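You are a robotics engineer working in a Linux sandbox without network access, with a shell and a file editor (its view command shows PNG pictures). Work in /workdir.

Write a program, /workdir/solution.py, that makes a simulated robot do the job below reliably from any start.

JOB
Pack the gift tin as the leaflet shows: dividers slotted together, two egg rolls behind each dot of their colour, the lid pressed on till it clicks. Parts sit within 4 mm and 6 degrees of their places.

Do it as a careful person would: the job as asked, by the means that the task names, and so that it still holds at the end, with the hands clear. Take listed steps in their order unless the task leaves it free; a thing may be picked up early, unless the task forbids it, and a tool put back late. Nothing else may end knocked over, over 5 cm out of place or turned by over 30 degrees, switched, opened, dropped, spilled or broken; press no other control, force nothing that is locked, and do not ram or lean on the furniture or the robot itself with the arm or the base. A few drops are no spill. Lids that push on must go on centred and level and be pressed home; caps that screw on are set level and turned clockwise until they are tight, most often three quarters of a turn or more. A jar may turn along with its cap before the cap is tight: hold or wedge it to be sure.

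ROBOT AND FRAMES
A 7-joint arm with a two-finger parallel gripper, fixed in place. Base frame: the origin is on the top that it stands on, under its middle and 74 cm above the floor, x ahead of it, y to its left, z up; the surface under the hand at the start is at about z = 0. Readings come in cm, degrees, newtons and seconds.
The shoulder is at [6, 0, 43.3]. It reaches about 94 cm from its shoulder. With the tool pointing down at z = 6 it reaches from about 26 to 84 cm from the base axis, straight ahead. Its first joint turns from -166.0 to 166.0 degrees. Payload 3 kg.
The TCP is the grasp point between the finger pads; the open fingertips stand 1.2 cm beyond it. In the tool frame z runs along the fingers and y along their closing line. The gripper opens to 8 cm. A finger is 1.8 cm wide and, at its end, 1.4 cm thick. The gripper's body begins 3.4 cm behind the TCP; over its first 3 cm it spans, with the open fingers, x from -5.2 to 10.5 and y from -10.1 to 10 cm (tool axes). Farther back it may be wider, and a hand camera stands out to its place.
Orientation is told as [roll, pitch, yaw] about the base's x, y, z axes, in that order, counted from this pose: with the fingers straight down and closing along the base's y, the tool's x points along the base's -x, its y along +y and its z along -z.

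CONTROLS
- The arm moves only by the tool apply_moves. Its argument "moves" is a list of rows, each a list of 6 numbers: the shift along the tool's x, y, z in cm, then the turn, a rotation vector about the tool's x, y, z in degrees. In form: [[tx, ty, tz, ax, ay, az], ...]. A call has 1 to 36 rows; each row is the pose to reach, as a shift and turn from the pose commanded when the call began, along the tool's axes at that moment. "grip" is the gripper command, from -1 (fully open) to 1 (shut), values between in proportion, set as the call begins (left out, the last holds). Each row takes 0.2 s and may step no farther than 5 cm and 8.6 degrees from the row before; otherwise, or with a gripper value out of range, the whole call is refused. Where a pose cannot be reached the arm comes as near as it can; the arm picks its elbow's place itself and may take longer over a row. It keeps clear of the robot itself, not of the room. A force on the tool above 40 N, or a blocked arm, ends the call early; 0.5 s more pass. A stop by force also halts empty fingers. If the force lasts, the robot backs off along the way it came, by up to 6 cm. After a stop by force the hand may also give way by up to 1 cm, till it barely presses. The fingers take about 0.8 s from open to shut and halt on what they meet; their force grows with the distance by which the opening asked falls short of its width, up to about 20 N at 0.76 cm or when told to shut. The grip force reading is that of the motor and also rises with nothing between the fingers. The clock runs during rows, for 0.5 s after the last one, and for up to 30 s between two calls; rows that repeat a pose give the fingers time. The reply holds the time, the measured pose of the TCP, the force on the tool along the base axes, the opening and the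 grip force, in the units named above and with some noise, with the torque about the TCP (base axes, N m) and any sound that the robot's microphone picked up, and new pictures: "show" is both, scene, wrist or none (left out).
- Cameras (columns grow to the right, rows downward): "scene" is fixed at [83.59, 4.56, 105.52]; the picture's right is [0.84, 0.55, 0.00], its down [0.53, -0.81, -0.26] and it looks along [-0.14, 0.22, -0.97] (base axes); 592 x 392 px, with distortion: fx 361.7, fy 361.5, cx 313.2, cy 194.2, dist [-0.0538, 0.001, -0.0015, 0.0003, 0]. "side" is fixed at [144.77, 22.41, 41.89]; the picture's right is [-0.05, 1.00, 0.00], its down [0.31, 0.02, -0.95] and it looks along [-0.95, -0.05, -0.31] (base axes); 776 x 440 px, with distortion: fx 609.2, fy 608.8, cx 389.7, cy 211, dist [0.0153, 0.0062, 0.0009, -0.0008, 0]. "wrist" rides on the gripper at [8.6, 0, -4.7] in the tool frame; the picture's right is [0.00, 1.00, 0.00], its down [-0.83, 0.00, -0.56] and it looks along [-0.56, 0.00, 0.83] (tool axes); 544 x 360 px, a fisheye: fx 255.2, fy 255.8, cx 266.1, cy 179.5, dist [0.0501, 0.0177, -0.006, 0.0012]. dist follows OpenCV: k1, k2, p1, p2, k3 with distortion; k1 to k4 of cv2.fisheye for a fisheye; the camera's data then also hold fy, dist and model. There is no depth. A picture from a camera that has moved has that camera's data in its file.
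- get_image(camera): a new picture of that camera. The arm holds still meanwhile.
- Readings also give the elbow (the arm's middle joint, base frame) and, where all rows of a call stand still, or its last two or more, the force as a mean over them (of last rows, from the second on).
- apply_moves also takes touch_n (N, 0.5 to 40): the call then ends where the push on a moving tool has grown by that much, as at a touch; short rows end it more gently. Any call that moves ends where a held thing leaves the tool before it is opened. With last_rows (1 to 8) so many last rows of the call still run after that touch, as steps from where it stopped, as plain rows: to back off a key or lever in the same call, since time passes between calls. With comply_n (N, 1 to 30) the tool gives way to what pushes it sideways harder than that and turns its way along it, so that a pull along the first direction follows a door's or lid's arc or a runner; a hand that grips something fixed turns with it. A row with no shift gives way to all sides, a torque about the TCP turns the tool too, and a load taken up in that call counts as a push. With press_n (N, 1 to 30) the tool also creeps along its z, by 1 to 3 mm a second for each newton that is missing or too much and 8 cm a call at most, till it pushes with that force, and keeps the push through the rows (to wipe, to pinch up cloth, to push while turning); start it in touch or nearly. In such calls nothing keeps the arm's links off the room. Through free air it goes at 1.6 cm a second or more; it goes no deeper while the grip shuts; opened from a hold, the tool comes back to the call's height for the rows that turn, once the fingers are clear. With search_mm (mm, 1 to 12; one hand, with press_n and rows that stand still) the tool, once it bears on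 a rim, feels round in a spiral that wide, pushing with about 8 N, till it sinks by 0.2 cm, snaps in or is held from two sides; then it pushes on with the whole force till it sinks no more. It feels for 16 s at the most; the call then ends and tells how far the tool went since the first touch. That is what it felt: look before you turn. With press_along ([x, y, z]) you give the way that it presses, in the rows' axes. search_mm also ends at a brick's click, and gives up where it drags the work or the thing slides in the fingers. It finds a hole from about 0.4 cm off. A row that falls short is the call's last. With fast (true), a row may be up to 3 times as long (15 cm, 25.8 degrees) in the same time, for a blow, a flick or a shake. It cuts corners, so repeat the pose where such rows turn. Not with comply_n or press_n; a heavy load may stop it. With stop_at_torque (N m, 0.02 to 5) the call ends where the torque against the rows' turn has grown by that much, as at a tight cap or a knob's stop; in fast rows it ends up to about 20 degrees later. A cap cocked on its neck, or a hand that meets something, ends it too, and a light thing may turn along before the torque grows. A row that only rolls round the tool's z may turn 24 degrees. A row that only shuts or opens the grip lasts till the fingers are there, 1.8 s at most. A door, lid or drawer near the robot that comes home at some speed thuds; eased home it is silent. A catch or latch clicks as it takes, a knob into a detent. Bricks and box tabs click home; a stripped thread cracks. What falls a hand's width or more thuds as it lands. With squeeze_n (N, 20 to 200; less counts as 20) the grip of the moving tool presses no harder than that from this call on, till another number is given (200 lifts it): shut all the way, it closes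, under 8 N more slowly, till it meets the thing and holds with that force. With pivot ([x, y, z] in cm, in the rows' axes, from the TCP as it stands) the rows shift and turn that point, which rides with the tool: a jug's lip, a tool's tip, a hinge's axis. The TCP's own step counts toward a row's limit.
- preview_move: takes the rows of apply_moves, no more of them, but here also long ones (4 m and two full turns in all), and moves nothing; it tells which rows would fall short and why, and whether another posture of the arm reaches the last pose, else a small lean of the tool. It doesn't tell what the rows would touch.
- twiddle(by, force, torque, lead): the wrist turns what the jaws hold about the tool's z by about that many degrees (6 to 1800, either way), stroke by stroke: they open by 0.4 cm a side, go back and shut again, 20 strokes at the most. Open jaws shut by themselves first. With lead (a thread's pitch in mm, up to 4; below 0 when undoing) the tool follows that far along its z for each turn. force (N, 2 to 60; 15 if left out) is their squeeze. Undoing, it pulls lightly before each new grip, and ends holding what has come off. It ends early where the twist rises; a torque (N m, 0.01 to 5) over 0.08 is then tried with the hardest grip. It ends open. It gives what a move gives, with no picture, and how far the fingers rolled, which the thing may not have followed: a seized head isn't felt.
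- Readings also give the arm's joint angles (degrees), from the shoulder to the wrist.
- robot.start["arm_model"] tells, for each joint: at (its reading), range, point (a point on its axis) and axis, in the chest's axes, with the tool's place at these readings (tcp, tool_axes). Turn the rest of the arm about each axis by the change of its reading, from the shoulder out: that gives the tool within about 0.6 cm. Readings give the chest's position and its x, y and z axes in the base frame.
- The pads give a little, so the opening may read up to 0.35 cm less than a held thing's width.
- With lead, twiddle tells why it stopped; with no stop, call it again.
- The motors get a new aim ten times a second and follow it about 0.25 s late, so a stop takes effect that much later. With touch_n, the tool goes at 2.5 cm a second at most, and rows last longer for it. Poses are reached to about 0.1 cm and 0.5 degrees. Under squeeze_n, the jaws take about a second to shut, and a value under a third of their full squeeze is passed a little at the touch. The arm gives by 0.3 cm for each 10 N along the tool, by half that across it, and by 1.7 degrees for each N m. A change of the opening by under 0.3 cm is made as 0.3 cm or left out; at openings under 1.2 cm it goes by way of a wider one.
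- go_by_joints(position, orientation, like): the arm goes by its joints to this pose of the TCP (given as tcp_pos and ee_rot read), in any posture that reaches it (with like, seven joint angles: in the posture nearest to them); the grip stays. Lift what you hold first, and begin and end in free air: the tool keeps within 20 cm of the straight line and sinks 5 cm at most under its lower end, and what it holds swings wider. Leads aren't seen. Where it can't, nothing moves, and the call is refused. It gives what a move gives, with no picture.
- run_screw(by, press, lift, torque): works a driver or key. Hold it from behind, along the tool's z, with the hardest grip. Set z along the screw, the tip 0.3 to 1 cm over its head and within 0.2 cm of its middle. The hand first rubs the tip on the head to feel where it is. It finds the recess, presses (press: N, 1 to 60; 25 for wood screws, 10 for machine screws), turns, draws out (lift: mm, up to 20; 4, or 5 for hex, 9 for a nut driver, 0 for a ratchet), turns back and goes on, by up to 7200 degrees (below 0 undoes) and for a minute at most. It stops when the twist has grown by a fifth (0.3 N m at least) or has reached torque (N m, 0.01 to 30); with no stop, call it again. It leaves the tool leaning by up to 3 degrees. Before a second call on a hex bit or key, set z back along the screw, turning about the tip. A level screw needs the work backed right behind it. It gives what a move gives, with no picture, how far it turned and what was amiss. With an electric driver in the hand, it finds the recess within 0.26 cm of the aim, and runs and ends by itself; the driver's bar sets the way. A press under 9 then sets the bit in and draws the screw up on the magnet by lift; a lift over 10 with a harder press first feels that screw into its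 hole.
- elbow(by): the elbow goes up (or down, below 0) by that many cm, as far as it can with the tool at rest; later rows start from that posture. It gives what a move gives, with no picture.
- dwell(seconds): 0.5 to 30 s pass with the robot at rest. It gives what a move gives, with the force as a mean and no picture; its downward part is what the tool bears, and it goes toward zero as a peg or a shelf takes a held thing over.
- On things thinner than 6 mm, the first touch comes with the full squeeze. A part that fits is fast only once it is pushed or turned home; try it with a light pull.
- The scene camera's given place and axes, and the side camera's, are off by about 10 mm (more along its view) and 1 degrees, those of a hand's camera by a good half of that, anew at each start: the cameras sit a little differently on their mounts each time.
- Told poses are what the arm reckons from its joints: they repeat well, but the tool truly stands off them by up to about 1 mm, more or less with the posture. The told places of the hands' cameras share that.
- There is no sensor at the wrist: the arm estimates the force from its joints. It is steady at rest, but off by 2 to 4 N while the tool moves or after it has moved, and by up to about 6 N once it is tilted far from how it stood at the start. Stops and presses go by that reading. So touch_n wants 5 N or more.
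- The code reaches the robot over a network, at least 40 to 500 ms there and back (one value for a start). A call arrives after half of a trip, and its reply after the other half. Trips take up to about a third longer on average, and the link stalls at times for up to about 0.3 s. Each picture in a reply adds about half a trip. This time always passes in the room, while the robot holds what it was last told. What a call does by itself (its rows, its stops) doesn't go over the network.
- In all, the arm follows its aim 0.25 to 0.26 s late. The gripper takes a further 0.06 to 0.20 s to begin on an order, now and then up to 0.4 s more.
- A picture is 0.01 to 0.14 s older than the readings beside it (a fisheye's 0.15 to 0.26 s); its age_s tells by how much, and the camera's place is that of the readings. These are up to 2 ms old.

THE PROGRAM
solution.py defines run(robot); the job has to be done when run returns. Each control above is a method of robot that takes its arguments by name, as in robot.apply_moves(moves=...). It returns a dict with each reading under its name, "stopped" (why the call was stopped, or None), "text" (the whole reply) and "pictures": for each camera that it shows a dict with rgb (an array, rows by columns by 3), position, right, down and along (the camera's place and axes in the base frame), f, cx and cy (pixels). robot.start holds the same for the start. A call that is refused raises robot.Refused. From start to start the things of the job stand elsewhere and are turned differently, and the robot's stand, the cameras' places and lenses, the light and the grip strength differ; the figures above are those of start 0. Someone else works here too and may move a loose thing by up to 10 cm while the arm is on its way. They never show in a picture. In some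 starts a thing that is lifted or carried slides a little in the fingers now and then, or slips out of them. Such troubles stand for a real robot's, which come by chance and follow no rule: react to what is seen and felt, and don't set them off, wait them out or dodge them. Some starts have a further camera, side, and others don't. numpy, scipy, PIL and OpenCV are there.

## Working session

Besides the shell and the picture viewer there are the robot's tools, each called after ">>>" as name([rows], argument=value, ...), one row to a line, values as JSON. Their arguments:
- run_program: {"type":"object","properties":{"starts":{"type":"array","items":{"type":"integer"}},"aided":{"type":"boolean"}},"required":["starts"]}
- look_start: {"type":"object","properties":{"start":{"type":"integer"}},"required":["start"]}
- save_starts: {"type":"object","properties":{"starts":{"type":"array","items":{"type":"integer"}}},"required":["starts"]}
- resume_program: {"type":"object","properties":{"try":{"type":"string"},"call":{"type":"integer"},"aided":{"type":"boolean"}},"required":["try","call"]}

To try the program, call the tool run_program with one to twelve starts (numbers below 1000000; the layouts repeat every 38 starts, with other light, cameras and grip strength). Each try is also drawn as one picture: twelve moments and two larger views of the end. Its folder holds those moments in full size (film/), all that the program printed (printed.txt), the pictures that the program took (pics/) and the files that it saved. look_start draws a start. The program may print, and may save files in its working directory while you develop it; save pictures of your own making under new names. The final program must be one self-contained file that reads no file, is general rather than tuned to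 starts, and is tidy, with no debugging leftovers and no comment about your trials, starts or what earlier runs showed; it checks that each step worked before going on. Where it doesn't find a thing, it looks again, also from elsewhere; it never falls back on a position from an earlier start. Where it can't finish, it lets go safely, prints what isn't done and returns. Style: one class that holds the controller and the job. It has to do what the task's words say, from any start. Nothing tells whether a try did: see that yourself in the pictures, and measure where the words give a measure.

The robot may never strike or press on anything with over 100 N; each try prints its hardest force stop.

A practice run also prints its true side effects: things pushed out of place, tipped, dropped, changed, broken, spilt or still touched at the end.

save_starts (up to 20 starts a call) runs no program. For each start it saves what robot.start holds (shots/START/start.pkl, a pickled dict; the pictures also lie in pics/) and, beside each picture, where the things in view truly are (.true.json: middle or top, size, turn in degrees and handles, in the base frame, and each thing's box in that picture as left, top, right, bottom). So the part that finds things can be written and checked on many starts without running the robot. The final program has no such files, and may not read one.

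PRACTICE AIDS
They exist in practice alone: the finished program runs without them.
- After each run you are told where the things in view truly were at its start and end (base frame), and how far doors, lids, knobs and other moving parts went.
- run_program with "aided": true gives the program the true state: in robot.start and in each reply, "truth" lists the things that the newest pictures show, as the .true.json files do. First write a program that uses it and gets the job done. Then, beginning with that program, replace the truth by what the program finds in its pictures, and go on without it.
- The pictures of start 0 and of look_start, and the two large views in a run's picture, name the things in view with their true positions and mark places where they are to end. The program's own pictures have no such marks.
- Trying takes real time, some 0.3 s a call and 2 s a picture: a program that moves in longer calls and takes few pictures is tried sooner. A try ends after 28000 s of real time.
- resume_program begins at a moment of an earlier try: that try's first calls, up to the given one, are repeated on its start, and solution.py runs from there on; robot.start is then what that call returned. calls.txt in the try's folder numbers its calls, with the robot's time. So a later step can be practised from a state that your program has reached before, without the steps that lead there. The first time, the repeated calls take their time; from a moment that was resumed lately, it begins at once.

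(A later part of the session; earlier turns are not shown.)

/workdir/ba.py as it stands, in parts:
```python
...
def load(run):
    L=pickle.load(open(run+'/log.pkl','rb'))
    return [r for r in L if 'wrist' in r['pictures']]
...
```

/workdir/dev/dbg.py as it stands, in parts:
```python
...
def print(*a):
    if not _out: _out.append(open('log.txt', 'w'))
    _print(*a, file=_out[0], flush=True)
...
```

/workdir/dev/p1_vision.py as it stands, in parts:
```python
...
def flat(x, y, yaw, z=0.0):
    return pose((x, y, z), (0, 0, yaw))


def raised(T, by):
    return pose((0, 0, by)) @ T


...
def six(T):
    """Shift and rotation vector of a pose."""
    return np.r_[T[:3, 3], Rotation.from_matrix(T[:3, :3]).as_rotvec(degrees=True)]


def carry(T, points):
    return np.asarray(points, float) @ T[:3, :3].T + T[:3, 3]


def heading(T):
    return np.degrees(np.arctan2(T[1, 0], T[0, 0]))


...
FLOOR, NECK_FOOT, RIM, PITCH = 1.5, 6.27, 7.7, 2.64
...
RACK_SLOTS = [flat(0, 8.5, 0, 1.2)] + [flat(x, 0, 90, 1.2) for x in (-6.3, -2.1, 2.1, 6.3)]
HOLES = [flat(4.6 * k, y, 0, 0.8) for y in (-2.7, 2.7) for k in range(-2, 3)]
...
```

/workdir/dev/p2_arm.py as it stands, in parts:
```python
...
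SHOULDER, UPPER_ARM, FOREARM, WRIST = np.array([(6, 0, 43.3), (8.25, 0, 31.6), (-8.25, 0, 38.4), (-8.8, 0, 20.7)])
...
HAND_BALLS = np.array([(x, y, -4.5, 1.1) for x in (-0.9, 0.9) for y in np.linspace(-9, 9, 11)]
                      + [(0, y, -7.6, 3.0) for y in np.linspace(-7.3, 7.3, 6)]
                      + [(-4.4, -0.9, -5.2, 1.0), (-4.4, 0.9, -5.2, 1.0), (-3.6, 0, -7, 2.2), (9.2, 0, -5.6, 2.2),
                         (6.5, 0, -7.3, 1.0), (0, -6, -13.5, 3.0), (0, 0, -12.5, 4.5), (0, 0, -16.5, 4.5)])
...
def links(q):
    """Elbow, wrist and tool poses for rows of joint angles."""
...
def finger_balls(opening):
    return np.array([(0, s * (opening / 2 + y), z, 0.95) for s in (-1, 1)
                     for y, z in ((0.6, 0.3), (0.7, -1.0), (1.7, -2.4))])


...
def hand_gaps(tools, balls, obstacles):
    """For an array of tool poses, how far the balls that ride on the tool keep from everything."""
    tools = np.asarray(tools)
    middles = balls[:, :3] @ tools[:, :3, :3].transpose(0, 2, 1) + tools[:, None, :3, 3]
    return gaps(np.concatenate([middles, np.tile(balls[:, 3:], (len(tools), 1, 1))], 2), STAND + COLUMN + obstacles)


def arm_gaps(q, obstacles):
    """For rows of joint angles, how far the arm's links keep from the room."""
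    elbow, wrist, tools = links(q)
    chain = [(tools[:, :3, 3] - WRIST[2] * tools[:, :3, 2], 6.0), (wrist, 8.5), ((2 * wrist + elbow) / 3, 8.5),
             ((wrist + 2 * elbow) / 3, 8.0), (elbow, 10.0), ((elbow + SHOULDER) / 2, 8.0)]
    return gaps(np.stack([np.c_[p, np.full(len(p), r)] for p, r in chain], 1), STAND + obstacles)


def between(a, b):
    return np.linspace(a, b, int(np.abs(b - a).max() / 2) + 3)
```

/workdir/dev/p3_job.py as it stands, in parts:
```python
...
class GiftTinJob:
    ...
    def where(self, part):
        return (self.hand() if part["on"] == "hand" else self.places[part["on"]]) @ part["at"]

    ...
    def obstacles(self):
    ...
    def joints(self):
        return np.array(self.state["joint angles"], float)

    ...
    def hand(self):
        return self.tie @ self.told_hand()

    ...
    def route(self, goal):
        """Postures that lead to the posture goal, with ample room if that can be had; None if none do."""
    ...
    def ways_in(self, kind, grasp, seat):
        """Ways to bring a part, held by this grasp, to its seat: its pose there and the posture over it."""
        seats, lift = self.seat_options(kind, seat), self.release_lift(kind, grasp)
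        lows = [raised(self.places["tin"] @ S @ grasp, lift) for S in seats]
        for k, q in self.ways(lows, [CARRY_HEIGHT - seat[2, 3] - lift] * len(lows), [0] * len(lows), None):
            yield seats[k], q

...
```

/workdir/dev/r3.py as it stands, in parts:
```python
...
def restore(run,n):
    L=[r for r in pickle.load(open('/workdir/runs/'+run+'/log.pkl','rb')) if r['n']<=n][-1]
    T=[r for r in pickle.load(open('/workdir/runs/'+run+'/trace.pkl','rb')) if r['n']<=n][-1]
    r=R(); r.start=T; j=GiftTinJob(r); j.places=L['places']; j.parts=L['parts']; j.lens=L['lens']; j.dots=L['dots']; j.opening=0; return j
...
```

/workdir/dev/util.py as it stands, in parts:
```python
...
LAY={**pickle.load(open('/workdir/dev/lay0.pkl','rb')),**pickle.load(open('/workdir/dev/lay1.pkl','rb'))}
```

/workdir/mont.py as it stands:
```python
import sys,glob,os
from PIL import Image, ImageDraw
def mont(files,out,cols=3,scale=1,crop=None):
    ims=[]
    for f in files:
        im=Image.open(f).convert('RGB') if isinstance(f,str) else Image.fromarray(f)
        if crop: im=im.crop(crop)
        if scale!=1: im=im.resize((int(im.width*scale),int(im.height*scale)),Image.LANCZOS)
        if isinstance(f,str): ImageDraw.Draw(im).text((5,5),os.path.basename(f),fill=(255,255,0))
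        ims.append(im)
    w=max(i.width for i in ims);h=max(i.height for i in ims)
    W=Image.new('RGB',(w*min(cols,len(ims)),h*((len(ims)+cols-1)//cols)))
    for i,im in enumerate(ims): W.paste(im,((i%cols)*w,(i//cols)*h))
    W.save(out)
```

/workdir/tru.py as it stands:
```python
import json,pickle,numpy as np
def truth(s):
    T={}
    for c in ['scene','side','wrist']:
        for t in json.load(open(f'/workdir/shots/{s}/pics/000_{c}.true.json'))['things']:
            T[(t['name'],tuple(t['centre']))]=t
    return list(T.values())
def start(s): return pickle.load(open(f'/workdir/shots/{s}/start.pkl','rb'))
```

```bash
cd /workdir/dev; cat > r10.py <<'E'
from util import *
import glob
for run in sorted(glob.glob('/workdir/runs/022*'))+sorted(glob.glob('/workdir/runs/019*'))+['/workdir/runs/008_start36']:
    L=pickle.load(open(run+'/log.pkl','rb')); out=[]; last={}
    for r in L:
        if not r['dots']: continue
        T=r['places']['tin']
        for t in r['truth']:
            if 'short' in t['name']:
                c=carry(inv(T),t['centre'])
                if abs(c[0])<7 and abs(c[1])<1 and c[2]<6:
                    k=int(round(c[0]/PITCH+1.5)); d=round((t['yaw']-heading(T)+45)%90-45,1)
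                    if abs(last.get(k,99)-d)>0.7: out.append('#%d:%d %.1f'%(r['n'],k,d)); last[k]=d
    print(run[-11:],' | '.join(out))
E
timeout 300 python r10.py; grep -h "left the tool" /workdir/runs/022*/log.txt | cut -c1-220 | head; cat /workdir/runs/022_start30/log.txt | tail -30 | cut -c1-330
```

```text
022_start11 #71:0 0.1 | #95:1 -0.1 | #122:2 -0.0 | #147:3 0.1 | #200:0 1.9 | #203:0 6.9 | #208:0 11.9 | #212:0 20.9 | #216:0 22.9
022_start16 #67:0 0.1 | #91:1 0.2 | #115:2 0.1 | #149:3 0.2
022_start24 #63:0 -0.1 | #87:1 0.4 | #125:2 0.2 | #155:3 0.1 | #280:3 1.2 | #280:1 -3.8 | #306:3 0.1
022_start27 #102:0 0.2 | #131:1 0.2 | #160:2 -0.0 | #189:0 -0.9 | #189:3 0.1
/022_start3 #69:0 -0.1 | #96:1 -0.1 | #121:2 -0.1 | #145:3 -0.1
022_start30 #73:0 0.2 | #85:0 -1.0 | #107:1 0.2 | #148:2 0.1
022_start31 #69:0 0.1
022_start37 #69:0 -0.2 | #93:1 -0.1 | #149:2 -0.9 | #173:3 0.1 | #263:0 4.1
019_start11 #69:0 0.2 | #92:1 -0.0 | #114:2 -0.2 | #136:3 0.1
019_start19 #68:0 -3.0 | #91:1 -0.1 | #115:2 -0.1 | #146:3 -0.0 | #434:0 -2.1 | #438:0 -3.1
019_start25 #63:0 -0.1 | #85:1 -0.2 | #108:2 -0.1 | #142:3 0.1
019_start27 #90:0 0.3 | #116:1 0.2 | #144:2 0.1 | #166:3 0.1 | #195:0 -0.8
019_start30 #68:0 -0.1 | #90:1 0.1 | #119:2 0.0
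/019_start8 #63:0 -0.0 | #86:1 0.2 | #109:2 0.0 | #150:3 -0.0
008_start36 #66:0 0.1 | #89:1 0.0 | #111:2 -0.0 | #134:2 1.2 | #134:3 0.2 | #399:1 1.1
  #212 apply t343 [0 0 0 0 0 0] p[25.48 42.26 12.83] F[ 0.   0.6 -1.5] w1.86/1.2 stopped in row 1: the held thing left the tool; the commanded pose is now the measured one  
  #168 apply t277 [ 1.31  0.01 -3.25 -0.   -0.    0.  ] p[33.25  7.98  8.17] F[-0.3  0.9 -2.6] w1.85/1.6 stopped in row 1: the held thing left the tool; the commanded pose is now the measured one  
  #181 apply t297 [0 0 0 0 0 0] p[33.22  8.    7.86] F[ 0.1  3.1 -1. ] w1.81/1.4 stopped in row 1: the held thing left the tool; the commanded pose is now the measured one  
  #232 apply t373 [0 0 0 0 0 0] p[36.77 16.58  7.79] F[-1.5  0.3  1.4] w1.81/1.4 stopped in row 1: the held thing left the tool; the commanded pose is now the measured one  
  #203 apply t312 [0 0 0 0 0 0] p[72.52 22.71  7.78] F[ 0.4 -0.4  0.2] w1.79/2.2 stopped in row 1: the held thing left the tool; the commanded pose is now the measured one  
  #289 apply t439 [0 0 0 0 0 0] p[63.54 20.52  7.84] F[ 0.1 -0.5  1.3] w1.79/1.5 stopped in row 1: the held thing left the tool; the commanded pose is now the measured one  
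  #222 apply t390 [0 0 0 0 0 0] p[77.49 25.28  7.76] F[-0.5 -0.5  0.7] w1.80/2.3 stopped in row 1: the held thing left the tool; the commanded pose is now the measured one  
  #175 preview: would fall short: row 1, 2 (row 1: the arm would meet the robot's body; short by 9.1 cm and 0.0 degrees; another posture of the arm reaches the last pose)
  #177 REFUSED go_by_joints it found no way there; nothing [ 20. -40.  29. 166.  79.  39. -29.] [ 12. -96.  22. 168.  13. 111. 109.]
  #179 REFUSED go_by_joints it found no way there; nothing [ 15. -69.  26. 167.  47.  76.  39.] [ 12. -96.  22. 168.  13. 111. 109.]
  #181 REFUSED go_by_joints it found no way there; nothing [ 14. -83.  24. 168.  30.  93.  74.] [ 12. -96.  22. 168.  13. 111. 109.]
  #183 REFUSED go_by_joints it found no way there; nothing [ 13. -90.  23. 168.  21. 102.  92.] [ 12. -96.  22. 168.  13. 111. 109.]
  #184 preview: would fall short: row 1 (row 1: the arm would meet the robot's body; short by 1.3 cm and 6.0 degrees; another posture of the arm reaches the last pose)
  #188 preview: would fall short: row 1, 2 (row 1: the arm would meet the robot's body; short by 9.4 cm and 0.0 degrees; another posture of the arm reaches the last pose)
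  #190 REFUSED go_by_joints it found no way there; nothing [ 26. -42.  22. 166.  80.  41. -32.] [ 17. -96.  19. 169.   8. 112. -68.]
  #192 REFUSED go_by_joints it found no way there; nothing [ 21. -69.  21. 167.  44.  76. -50.] [ 17. -96.  19. 169.   8. 112. -68.]
  #194 REFUSED go_by_joints it found no way there; nothing [ 18. -84.  21. 168.  27.  95. -60.] [ 17. -96.  19. 169.   8. 112. -68.]
  #199 preview: would fall short: row 1, 2 (row 1: the arm would meet the robot's body; short by 7.3 cm and 0.0 degrees; another posture of the arm reaches the last pose)
  #201 REFUSED go_by_joints it found no way there; nothing [ 27. -45.  20. 167.  83.  44. -35.] [ 19. -96.  16. 169.   8. 111. 115.]
  #203 REFUSED go_by_joints it found no way there; nothing [ 22. -71.  19. 168.  46.  78.  40.] [ 19. -96.  16. 169.   8. 111. 115.]
  #205 REFUSED go_by_joints it found no way there; nothing [ 20. -84.  18. 168.  27.  95.  77.] [ 19. -96.  16. 169.   8. 111. 115.]
  #206 REFUSED go_by_joints it found no way there; nothing [ 20. -84.  18. 168.  27.  95.  77.] [ 20. -90.  17. 169.  17. 103.  96.]
  #209 preview: would fall short: row 1, 2 (row 1: the arm would meet the robot's body; short by 10.2 cm and 0.0 degrees; another posture of the arm reaches the last pose)
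[#209 t311] no route
  #210 REFUSED go_by_joints it found no way there; nothing [  32.    4.   24.  167.  159.  -21. -188.] [ 123.   -9.  -65.  170.  148.  -16. -176.]
  #212 REFUSED go_by_joints it found no way there; nothing [  72.   -2.  -15.  168.  154.  -19. -183.] [ 123.   -9.  -65.  170.  148.  -16. -176.]
  #213 REFUSED go_by_joints it found no way there; nothing [  72.   -2.  -15.  168.  154.  -19. -183.] [  97.   -6.  -40.  169.  151.  -17. -179.]
  #214 posture differs [  84.   -4.  -28.  169.  153.  -18. -181.] [  72.   -3.  -16.  168.  156.  -18. -185.]
  #215 REFUSED go_by_joints it found no way there; nothing [  72.   -3.  -16.  168.  156.  -18. -185.] [  97.   -6.  -40.  169.  152.  -17. -181.]
  #217 REFUSED go_by_joints it found no way there; nothing [  85.   -5.  -28.  169.  154.  -17. -182.] [ 104.   -7.  -46.  170.  151.  -16. -179.]
  #221 REFUSED go_by_joints it found no way there; nothing [ 24. -47.  22. 169.  82.  42. -33.] [ 18.   3.  36. 168. 160. -20. -11.]
  #223 REFUSED go_by_joints it found no way there; nothing [ 20. -22.  30. 168. 121.  11. -21.] [ 18.   3.  36. 168. 160. -20. -11.]
  #225 REFUSED go_by_joints it found no way there; nothing [ 18. -10.  35. 168. 140.  -4. -15.] [ 18.   3.  36. 168. 160. -20. -11.]
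  #227 REFUSED go_by_joints it found no way there; nothing [ 21.  -4.  32. 168. 149. -12. -11.] [ 18.   3.  36. 168. 160. -20. -11.]
  #230 preview: would fall short: row 1, 2 (row 1: the arm would meet the robot's body; short by 10.2 cm and 0.0 degrees; another posture of the arm reaches the last pose)
Not done: there is no way to reach a short divider
[#230 t331] END
```

```bash
cd /workdir/dev; cat > t10.py <<'E'
from util import *
rows=[]
for s in sorted(LAY):
    L=LAY[s]; P=[L['rack']@S for S in RACK_SLOTS[1:]]
    W=min(P,key=lambda W:norm((W[:3,3]-SHOULDER)[:2])); d=(W[:3,3]-SHOULDER)[:2]
    ang=(heading(W)-np.degrees(np.arctan2(d[1],d[0]))+90)%180-90
    Lg=L['rack']@RACK_SLOTS[0]; dl=(Lg[:3,3]-SHOULDER)[:2]
    R=[norm(((L['block']@h)[:3,3]-SHOULDER)[:2]) for h in HOLES]
    rows.append((norm(d),'%2d short (%.1f %.1f) r%.1f plane-radial %.0f yaw %.0f | long r%.0f | rolls r%.0f-%.0f | tin r%.0f | lid r%.0f'%(s,*W[:2,3],norm(d),ang,heading(W),norm(dl),min(R),max(R),norm((L['tin'][:3,3]-SHOULDER)[:2]),norm((L['lid'][:3,3]-SHOULDER)[:2]))))
for r in sorted(rows): print(r[1])
E
timeout 100 python t10.py; grep -n "TAKE short" /workdir/runs/022_start30/log.txt; grep -E "preview" /workdir/runs/022_start30/log.txt | cut -c1-250 | head -12; grep -E "taken" /workdir/runs/022_start{24,37}/log.txt /workdir/runs/019_start8/log.txt| grep -v "w 1.[789]" | cut -c1-200
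```

```text
29 short (18.7 -4.7) r13.6 plane-radial 57 yaw 37 | long r24 | rolls r66-84 | tin r47 | lid r37
30 short (17.5 9.4) r14.8 plane-radial 46 yaw 85 | long r25 | rolls r63-79 | tin r47 | lid r35
 8 short (19.8 9.5) r16.8 plane-radial 38 yaw 73 | long r27 | rolls r65-84 | tin r47 | lid r46
24 short (18.8 10.8) r16.8 plane-radial 56 yaw 96 | long r27 | rolls r61-79 | tin r47 | lid r38
21 short (22.2 6.9) r17.6 plane-radial 76 yaw 99 | long r27 | rolls r63-82 | tin r47 | lid r34
31 short (18.1 13.7) r18.3 plane-radial 11 yaw 60 | long r28 | rolls r66-85 | tin r47 | lid r40
12 short (20.7 11.2) r18.5 plane-radial 51 yaw 88 | long r29 | rolls r68-87 | tin r47 | lid r44
 5 short (22.6 8.5) r18.6 plane-radial 88 yaw 115 | long r27 | rolls r60-79 | tin r47 | lid r43
34 short (25.2 1.2) r19.3 plane-radial 34 yaw 38 | long r30 | rolls r55-75 | tin r47 | lid r35
23 short (19.4 14.7) r19.8 plane-radial 7 yaw 55 | long r30 | rolls r64-83 | tin r47 | lid r39
 2 short (17.4 16.3) r19.9 plane-radial 44 yaw 99 | long r30 | rolls r66-83 | tin r46 | lid r43
 1 short (18.8 15.8) r20.3 plane-radial 61 yaw 112 | long r30 | rolls r63-81 | tin r47 | lid r42
 9 short (24.6 9.7) r21.0 plane-radial 72 yaw 100 | long r30 | rolls r66-83 | tin r54 | lid r45
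25 short (19.2 16.7) r21.3 plane-radial 43 yaw 95 | long r32 | rolls r63-82 | tin r47 | lid r47
28 short (17.4 19.2) r22.3 plane-radial 43 yaw 102 | long r33 | rolls r65-82 | tin r46 | lid r46
33 short (22.2 17.6) r23.9 plane-radial 61 yaw 108 | long r34 | rolls r51-70 | tin r54 | lid r42
37 short (19.4 20.0) r24.0 plane-radial 37 yaw 93 | long r35 | rolls r67-86 | tin r47 | lid r42
17 short (23.4 17.8) r24.9 plane-radial 51 yaw 97 | long r35 | rolls r68-87 | tin r54 | lid r48
32 short (22.4 19.9) r25.8 plane-radial 46 yaw 97 | long r36 | rolls r67-86 | tin r54 | lid r48
 0 short (23.9 19.0) r26.1 plane-radial 10 yaw 57 | long r36 | rolls r71-86 | tin r54 | lid r41
 6 short (24.0 19.1) r26.3 plane-radial 41 yaw 88 | long r37 | rolls r69-87 | tin r54 | lid r54
10 short (27.5 15.5) r26.5 plane-radial -89 yaw 127 | long r34 | rolls r68-87 | tin r54 | lid r53
 3 short (26.2 17.7) r26.8 plane-radial 17 yaw 58 | long r37 | rolls r69-87 | tin r54 | lid r49
26 short (23.7 20.6) r27.1 plane-radial 62 yaw 111 | long r37 | rolls r62-81 | tin r54 | lid r46
14 short (22.9 23.8) r29.2 plane-radial 40 yaw 95 | long r40 | rolls r64-83 | tin r54 | lid r47
 7 short (22.5 24.2) r29.3 plane-radial 39 yaw 95 | long r40 | rolls r66-84 | tin r54 | lid r54
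27 short (33.8 12.3) r30.4 plane-radial -66 yaw -42 | long r40 | rolls r26-45 | tin r26 | lid r45
18 short (38.1 15.5) r35.7 plane-radial 82 yaw 108 | long r44 | rolls r65-84 | tin r63 | lid r61
19 short (13.1 44.5) r45.1 plane-radial -83 yaw -2 | long r53 | rolls r26-37 | tin r34 | lid r59
22 short (6.5 51.8) r51.8 plane-radial -83 yaw 6 | long r60 | rolls r25-43 | tin r39 | lid r67
20 short (19.4 50.8) r52.6 plane-radial -41 yaw 34 | long r63 | rolls r30-39 | tin r42 | lid r61
16 short (17.8 52.3) r53.6 plane-radial -74 yaw 3 | long r62 | rolls r19-35 | tin r42 | lid r73
35 short (16.4 52.8) r53.8 plane-radial -85 yaw -6 | long r61 | rolls r21-31 | tin r42 | lid r60
 4 short (54.3 25.6) r54.6 plane-radial -81 yaw -53 | long r63 | rolls r26-33 | tin r40 | lid r68
36 short (21.9 54.1) r56.4 plane-radial -56 yaw 18 | long r66 | rolls r23-36 | tin r43 | lid r65
13 short (17.0 56.0) r57.1 plane-radial 79 yaw -22 | long r62 | rolls r25-36 | tin r42 | lid r73
15 short (15.3 57.3) r58.0 plane-radial 82 yaw -17 | long r64 | rolls r26-35 | tin r42 | lid r63
11 short (19.5 57.9) r59.4 plane-radial 77 yaw -26 | long r64 | rolls r19-35 | tin r43 | lid r69
19:[#46 t91] TAKE short None [30.06  8.12  1.25]
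28:[#80 t139] TAKE short None [25.86  8.59  1.29]
35:[#107 t178] TAKE short None [21.71  8.99  1.32]
52:[#155 t237] TAKE short None [17.48  9.45  1.31]
  #164 preview: would fall short: row 1 (row 1: the arm would meet the robot's body; short by 0.9 cm and 0.0 degrees; another posture of the arm reaches the last pose)
  #171 preview: would fall short: row 1 (row 1: the arm would meet the robot's body; short by 2.3 cm and 0.0 degrees; another posture of the arm reaches the last pose)
  #173 preview: would fall short: row 1 (row 1: the arm would meet the robot's body; short by 3.4 cm and 0.0 degrees; another posture of the arm reaches the last pose)
  #175 preview: would fall short: row 1, 2 (row 1: the arm would meet the robot's body; short by 9.1 cm and 0.0 degrees; another posture of the arm reaches the last pose)
  #184 preview: would fall short: row 1 (row 1: the arm would meet the robot's body; short by 1.3 cm and 6.0 degrees; another posture of the arm reaches the last pose)
  #188 preview: would fall short: row 1, 2 (row 1: the arm would meet the robot's body; short by 9.4 cm and 0.0 degrees; another posture of the arm reaches the last pose)
  #199 preview: would fall short: row 1, 2 (row 1: the arm would meet the robot's body; short by 7.3 cm and 0.0 degrees; another posture of the arm reaches the last pose)
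  #209 preview: would fall short: row 1, 2 (row 1: the arm would meet the robot's body; short by 10.2 cm and 0.0 degrees; another posture of the arm reaches the last pose)
  #230 preview: would fall short: row 1, 2 (row 1: the arm would meet the robot's body; short by 10.2 cm and 0.0 degrees; another posture of the arm reaches the last pose)
/workdir/runs/022_start24/log.txt:[#26 t54] taken hand w 0.16 26.9 tilt 18 [0.   0.   6.15] [ 20.  -3.  26. 168.  26.  31.  16.]
/workdir/runs/022_start24/log.txt:[#50 t90] taken hand w 0.16 27.3 tilt 48 [-0.02  0.    7.1 ] [ 36.   8.   7. 156. -44.  60. -14.]
/workdir/runs/022_start24/log.txt:[#74 t125] taken hand w 0.16 26.9 tilt 55 [1.64 0.   6.21] [ 62.  12.  -8. 155. -36.  64. -11.]
/workdir/runs/022_start24/log.txt:[#107 t174] taken hand w 0.16 27.0 tilt 12 [0.02 0.   7.11] [  12.   13.   43.  159.  139.  -26. -182.]
/workdir/runs/022_start24/log.txt:[#141 t223] taken hand w 0.16 26.5 tilt 42 [0.01 0.   7.6 ] [-60.  16. 113. 172. -45.  62.   1.]
/workdir/runs/022_start37/log.txt:[#29 t68] taken hand w 0.16 28.8 tilt 18 [-0.    0.    6.17] [ 40.   6.  13. 157.  25.  32.  28.]
/workdir/runs/022_start37/log.txt:[#53 t110] taken hand w 0.16 28.7 tilt 22 [0.02 0.   6.21] [ 38.   5.   5. 157. -30.  36. -23.]
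/workdir/runs/022_start37/log.txt:[#80 t153] taken hand w 0.16 29.0 tilt 22 [-0.01  0.    6.22] [ 46.   2.   1. 162. -27.  35. -20.]
/workdir/runs/022_start37/log.txt:[#104 t192] taken hand w 0.16 29.1 tilt 42 [1.58 0.   6.14] [ 61.  10.   0. 152. -24.  58. -10.]
/workdir/runs/022_start37/log.txt:[#160 t283] taken hand w 0.16 29.2 tilt 48 [1.63 0.   6.22] [ 56.  12.  12. 152. -22.  64.  -5.]
/workdir/runs/019_start8/log.txt:[#26 t76] taken True w 0.15 32.0 tilt 18 [ 20.  -4.  13. 169.  30.  30.  22.]
/workdir/runs/019_start8/log.txt:[#51 t112] taken True w 0.15 32.0 tilt 48 [ 23.   9.   7. 156. -37.  60. -11.]
/workdir/runs/019_start8/log.txt:[#73 t142] taken True w 0.15 31.9 tilt 48 [ 49.   6. -13. 160. -30.  59. -11.]
/workdir/runs/019_start8/log.txt:[#96 t175] taken True w 0.15 32.4 tilt 65 [ 47.  16.  -0. 154. -24.  74.  -5.]
/workdir/runs/019_start8/log.txt:[#135 t225] taken True w 0.13 31.7 tilt 42 [-16. -14.  72. 172.  -1.  52. -21.]
```

```bash
cd /workdir; grep -h "height " runs/022*/log.txt runs/019*/log.txt | awk '{$1="";$2="";print}' | cut -c1-70 | grep -v "^ *$" | awk 'NR<=110' | paste - - | column -t -s$'\t' | cut -c1-160; grep -h -B3 "PRESS" runs/019*/log.txt | cut -c1-200 | tail -24
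```

```text
bash: column: command not found
```

```bash
cd /workdir; grep -h "height " runs/022*/log.txt | sed 's/^[^]]*] height//' | cut -c1-38 | paste - - - - | cut -c1-170 | head -24; grep -B4 "PRESS" runs/022*/log.txt | cut -c1-230 | head -14; grep -h "snap" runs/0*/log.txt | cut -c1-220 | head -8
```

```text
 tin 0.1 [0.64, 0.63, 0.65, 0.15] true	 tin 0.12 [0.66, 0.7, 0.12, 0.07] true	 tin -0.04 [0.72, 0.17, 0.15, 0.1] tru	 tin 0.08 [0.7, 0.09, 0.11, 0.11] true
 tin 0.0 [0.79, 0.78, 0.75, 0.21] true	 tin 0.33 [0.65, 0.69, 0.3, 0.12] true	 tin None [0.22, 0.24, 0.21, 0.14] tru	 tin None [0.16, 0.15, 0.14, 0.24] tru
 block None [0.06, 0.0, 0.01, 0.03] tr	 tin -0.01 [0.7, 0.63, 0.63, 0.57] tru	 tin 0.1 [0.57, 0.57, 0.49, 0.55] true	 tin -0.04 [0.55, 0.45, 0.52, 0.52] tr
 tin 0.45 [0.49, 0.47, 0.51, 0.58] tru	 tin 0.25 [0.52, 0.51, 0.48, 0.65] tru	 block 0.86 [0.8, 0.84, 0.87, 0.56] tr	 tin 0.41 [0.79, 0.82, 0.82, 0.81] tru
 tin -0.07 [0.7, 0.68, 0.29, 0.29] tru	 tin -0.07 [0.66, 0.26, 0.18, 0.16] tr	 tin 0.12 [0.6, 0.59, 0.56, 0.06] true	 tin -0.01 [0.51, 0.46, 0.51, 0.01] tr
 tin 0.35 [0.44, 0.44, 0.4, 0.37] true	 tin -0.04 [0.52, 0.53, 0.48, 0.0] tru	 tin 0.62 [0.43, 0.44, 0.42, 0.39] tru	 tin -0.15 [0.61, 0.15, 0.16, 0.13] tr
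 tin -0.1 [0.48, 0.18, 0.2, 0.19] true	 tin -0.38 [0.44, 0.37, 0.15, 0.15] tr	 tin None [0.21, 0.28, 0.31, 0.31] tru	 tin None [0.16, 0.11, 0.14, 0.17] tru
 block None [0.02, 0.02, 0.0, 0.03] tr	 tin -0.07 [0.64, 0.55, 0.53, 0.56] tr	 tin 0.06 [0.55, 0.57, 0.55, 0.13] tru	 tin 0.03 [0.55, 0.54, 0.54, 0.07] tru
 tin -0.12 [0.59, 0.59, 0.56, 0.06] tr	 tin -0.0 [0.52, 0.52, 0.52, 0.1] true	 tin None [0.22, 0.23, 0.19, 0.15] tru	 tin None [0.31, 0.26, 0.28, 0.27] tru
 block None [0.14, 0.06, 0.06, 0.06] t	 tin -0.04 [0.74, 0.74, 0.59, 0.04] tr	 tin 0.01 [0.37, 0.38, 0.38, 0.03] tru	 tin -0.22 [0.42, 0.41, 0.07, 0.09] tr
 tin 0.08 [0.71, 0.69, 0.16, 0.16] tru	 tin -0.06 [0.74, 0.7, 0.21, 0.19] tru	 tin 0.08 [0.65, 0.66, 0.15, 0.14] tru	 tin None [0.32, 0.01, 0.09, 0.04] tru
 tin None [0.3, 0.32, 0.15, 0.1] true-	 block None [0.11, 0.07, 0.06, 0.12] t	 tin 0.05 [0.58, 0.56, 0.57, 0.56] tru	 tin 0.51 [0.49, 0.49, 0.67, 0.31] tru
 tin 0.02 [0.57, 0.48, 0.53, 0.39] tru	 tin 0.35 [0.52, 0.55, 0.5, 0.44] true	 tin -0.05 [0.71, 0.59, 0.59, 0.05] tr	 tin None [0.32, 0.32, 0.35, 0.28] tru
 rack None [0.02, 0.02, 0.07, 0.3] tru	 tin 0.13 [0.63, 0.64, 0.67, 0.12] tru	 tin -0.13 [0.43, 0.41, 0.38, 0.34] tr	 tin 0.09 [0.39, 0.38, 0.34, 0.33] tru
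 tin 0.12 [0.37, 0.46, 0.42, 0.26] tru	 tin 0.4 [0.39, 0.39, 0.37, 0.42] true	 tin -0.04 [0.47, 0.17, 0.16, 0.22] tr	 tin None [0.35, 0.06, 0.09, 0.07] tru
 tin -0.51 [0.38, 0.33, 0.17, 0.13] tr	 tin None [0.06, 0.11, 0.15, 0.05] tru	 tin None [0.32, 0.33, 0.38, 0.37] tru	 block None [0.28, 0.04, 0.0, 0.0] tru
runs/022_start16/log.txt-[#106 t176] in_hand 0.00 [0.24] [ 0.  0.  0.  0. -0.  0.] | before true-belief [-0.02 -0.09 -0.17] dyaw 0.1 tilt 0(0.4) | after true-belief [-0.02 -0.09 -0.17] dyaw 0.1 tilt 0(0.4)
runs/022_start16/log.txt-[#115 t190] track tin 0.0 True [0.57] [ 0.01  0.02 -0.03  0.02 -0.03 -0.16]
runs/022_start16/log.txt-[#115 t190] height tin 0.45 [0.49, 0.47, 0.51, 0.58] true-belief [ 0.03 -0.06  0.03] dyaw 0.3 tilt 0(0.0)
runs/022_start16/log.txt-  #121 apply t200 [-0.05 -0.08  5.23  0.    0.   -0.  ] p[26.92 35.81 10.45] F[-0.1 -1.5  1.6] w0.00/16.6 stopped in row 18: the force on the tool changed by as much as was asked; the commanded po  
runs/022_start16/log.txt:[#122 t202] PRESS True
--
runs/022_start24/log.txt-[#78 t129] in_hand 0.00 [0.81] [-0.    0.07  0.    0.05  0.   -0.12] | before true-belief [ 0.15  0.03 -0.09] dyaw 0.1 tilt 0(0.4) | after true-belief [ 0.15 -0.03 -0.09] dyaw 0.2 tilt 0(0.4)
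runs/022_start24/log.txt-[#87 t142] track tin 0.0 True [0.57] [-0.02 -0.03 -0.   -0.04  0.04  0.22]
runs/022_start24/log.txt-[#87 t142] height tin 0.35 [0.44, 0.44, 0.4, 0.37] true-belief [ 0.07 -0.01  0.08] dyaw 0.2 tilt 0(0.2)
runs/022_start24/log.txt-  #93 apply t152 [ 0.01 -0.01  5.18 -0.    0.    0.  ] p[46.84 21.86 10.45] F[ 0.3 -1.1  0.4] w0.00/20.6 stopped in row 18: the force on the tool changed by as much as was asked; the commanded po  
runs/022_start24/log.txt:[#94 t153] PRESS True
--
runs/022_start24/log.txt-[#145 t229] in_hand -0.00 [0.44] [-0.    0.09 -0.    0.16  0.    0.09] | before true-belief [ 0.12  0.04 -0.07] dyaw 0.3 tilt 1(0.4) | after true-belief [ 0.12 -0.04 -0.07] dyaw 0.2 tilt 1(0.4)
runs/022_start24/log.txt-[#155 t244] track tin 0.0 True [0.55] [ 0.01  0.02 -0.04 -0.04  0.01 -0.26]
  #397 apply t673 [ 0.01 -0.06  3.66 -0.   -0.   -0.  ] p[26.96 37.02 11.68] F[-3.6 -5.4 27.1] w0.00/14.7  snap 
  #436 apply t654 [ 0.04  0.04  3.67 -0.   -0.    0.  ] p[26.9  26.99 11.75] F[-1.  -0.4  5. ] w0.00/30.8 stopped in row 19: the force on the tool changed by as much as was asked; the commanded po snap 
  #425 apply t634 [ 0.02  0.01  3.68  0.   -0.    0.  ] p[48.22 21.92 11.77] F[ 1.6 -0.6  4.4] w0.00/22.4 stopped in row 20: the force on the tool changed by as much as was asked; the commanded po snap 
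```

```bash
cd /workdir; tail -22 runs/022_start16/log.txt | cut -c1-220; cd dev; cat > r11.py <<'E'
from r3 import *
run='022_start16'
T=pickle.load(open('/workdir/runs/'+run+'/trace.pkl','rb'))[-1]
j=restore(run,10000); P=min([p for p in j.parts if p['kind']=='roll' and p['on']=='block'],key=lambda p:norm((j.where(p)-j.hand())[:2,3]))
at=inv(j.hand())@raised(j.where(P),10.7); P.update(on='hand',at=at); j.opening=1.9
print(j.joints().round(),six(j.hand()),six(j.places['tin']),six(j.places['leaflet']))
ob=j.obstacles()
balls=np.vstack([HAND_BALLS,finger_balls(1.9)])
for S,q in itertools.islice(j.ways_in('roll',inv(at),flat(0,-1.3,0,FLOOR)),5):
    path=between(j.joints(),q); e,w,T=links(path)
    print('goal',q.round(), j.route(q) is not None)
    print(np.c_[T[:,:3,3],np.degrees(np.arccos(-T[:,2,2])),hand_gaps(T,balls,ob),arm_gaps(path,ob)][::max(1,len(path)//7)].round(1).T)
E
timeout 100 python r11.py
```

```text
[#237 t382] in_hand 0.00 [0.4, 0.4, 0.32, 0.31, 0.31, 0.18, 0.39, 0.34] [-0.    0.08  0.   -0.01  0.   -0.02] | before true-belief [-0.05 -0.07 -0.02] dyaw 0.0 tilt 0(0.1) | after true-belief [-0.05 -0.15 -0.02] dyaw 0.0
[#241 t388] in_hand 0.00 [0.37, 0.38, 0.28, 0.3, 0.29, 0.4, 0.41, 0.32] [ 0.    0.    0.   -0.   -0.   -0.02] | before true-belief [-0.02 -0.21 -0.04] dyaw 0.0 tilt 0(0.1) | after true-belief [-0.02 -0.21 -0.04] dyaw 0.0
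[#246 t396] height tin -0.07 [0.66, 0.26, 0.18, 0.16] true-belief [-0.07 -0.25  0.03] dyaw 0.0 tilt 0(0.1)
[#246 t396] TAKE roll cocoa [24.65  1.61  0.81]
  #250 preview: would fall short: row 1, 2 (row 1: the arm would meet the robot's body; short by 4.2 cm and 0.0 degrees; another posture of the arm reaches the last pose)
  #252 preview: would fall short: row 1 (row 1: the arm would meet the robot's body; short by 3.0 cm and 0.0 degrees; another posture of the arm reaches the last pose)
  #256 REFUSED go_by_joints it found no way there; nothing [ 16.  14. -32. 156.  32. 102. -37.] [  93.   76. -136.  155.   24.  138.  -26.]
  #257 REFUSED go_by_joints it found no way there; nothing [ 16.  14. -32. 156.  32. 102. -37.] [ 54.  45. -84. 156.  28. 120. -32.]
  #259 REFUSED go_by_joints it found no way there; nothing [ 32.  27. -56. 156.  30. 110. -32.] [ 63.  52. -96. 156.  27. 124. -29.]
  #260 REFUSED go_by_joints it found no way there; nothing [ 32.  27. -56. 156.  30. 110. -32.] [ 48.  39. -76. 156.  28. 117. -31.]
[#265 t426] track block 0.0 True [0.8] [ 0.01 -0.07  0.06  0.    0.   -0.  ]
[#272 t438] taken hand w 1.89 1.2 tilt 12 [-0.02  0.    6.96] [ -30.   16.   51.  159.  145.  -27. -163.]
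[#272 t438] no route
[#272 t438] no route
[#272 t438] no route
[#272 t438] no route
[#272 t438] no route
[#272 t438] no route
[#272 t438] no route
[#272 t438] no route
Not done: there is no way to bring a roll to the tin
[#272 t438] END
[ -30.   16.   51.  159.  145.  -27. -163.] [  24.77    1.53   18.52   54.52 -159.69    5.63] [ 26.76  37.09   0.02  -0.09  -0.05 -90.04] [ 46.41  27.38   0.02   0.02   0.01 -94.33]
goal [ 73.  11. -10. 145.  -1.  37. -11.] False
[[24.7 32.7 38.5 40.6 38.7 34.1 29.1 25.6]
 [ 1.5  4.3 10.9 19.6 27.9 33.8 36.6 37.1]
 [18.5 16.9 16.6 17.1 17.8 18.3 18.8 19.5]
 [11.8  5.4 11.3 16.1 17.1 14.4  9.6 11.9]
 [ 5.   6.2  6.2  7.3  8.4  8.9  8.   8.6]
 [19.3 19.3 19.3 18.8 18.4 17.8 16.5 14.2]]
goal [ 81.  11. -17. 145.  -3.  35. -23.] False
[[24.7 32.7 38.6 40.5 38.4 33.7 28.7]
 [ 1.5  4.2 10.9 19.7 28.  33.9 36.6]
 [18.5 16.8 16.5 16.9 17.6 18.2 18.7]
 [11.8  5.7 11.1 15.3 15.6 12.   7.1]
 [ 5.   6.2  6.   7.1  8.6  8.4  7.9]
 [19.3 19.1 19.1 18.8 18.7 17.3 15.5]]
goal [ 64.  10.  -2. 144.   1.  37.   1.] False
[[24.7 32.7 38.6 40.6 38.6 34.  28.9]
 [ 1.5  4.4 11.2 19.9 28.2 34.1 36.7]
 [18.5 16.9 16.7 17.3 18.  18.6 19. ]
 [11.8  5.2 11.7 16.9 18.3 15.9 11.4]
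 [ 5.   6.3  6.3  7.6  8.8  9.2  8.1]
 [19.3 19.4 19.5 18.7 18.2 18.1 16.9]]
goal [ 77.  10. -13. 146. -10.  33. -32.] False
[[24.7 32.6 38.5 40.7 39.  34.6 29.6 26. ]
 [ 1.5  3.9 10.2 18.8 27.1 33.2 36.3 37.1]
 [18.5 16.9 16.7 17.2 17.8 18.3 18.7 19.3]
 [11.8  6.  10.9 15.1 15.5 12.   6.   9.8]
 [ 5.   6.3  6.3  7.1  8.3  8.8  8.   8.2]
 [19.3 19.2 19.2 19.  18.8 17.7 16.4 14.1]]
goal [ 69.  10.  -7. 145.   8.  37.  10.] False
[[24.7 32.  37.7 40.3 39.3 35.7 30.9 26.6]
 [ 1.5  4.   9.9 17.7 25.7 32.  35.8 37. ]
 [18.5 16.9 16.5 16.9 17.6 18.3 18.8 19.3]
 [11.8  5.  10.3 15.7 18.1 17.3 13.8 11.2]
 [ 5.   6.2  6.1  8.2  8.7  9.7  8.3  8.4]
 [19.3 19.3 19.4 19.1 18.4 18.2 17.1 15.5]]
```

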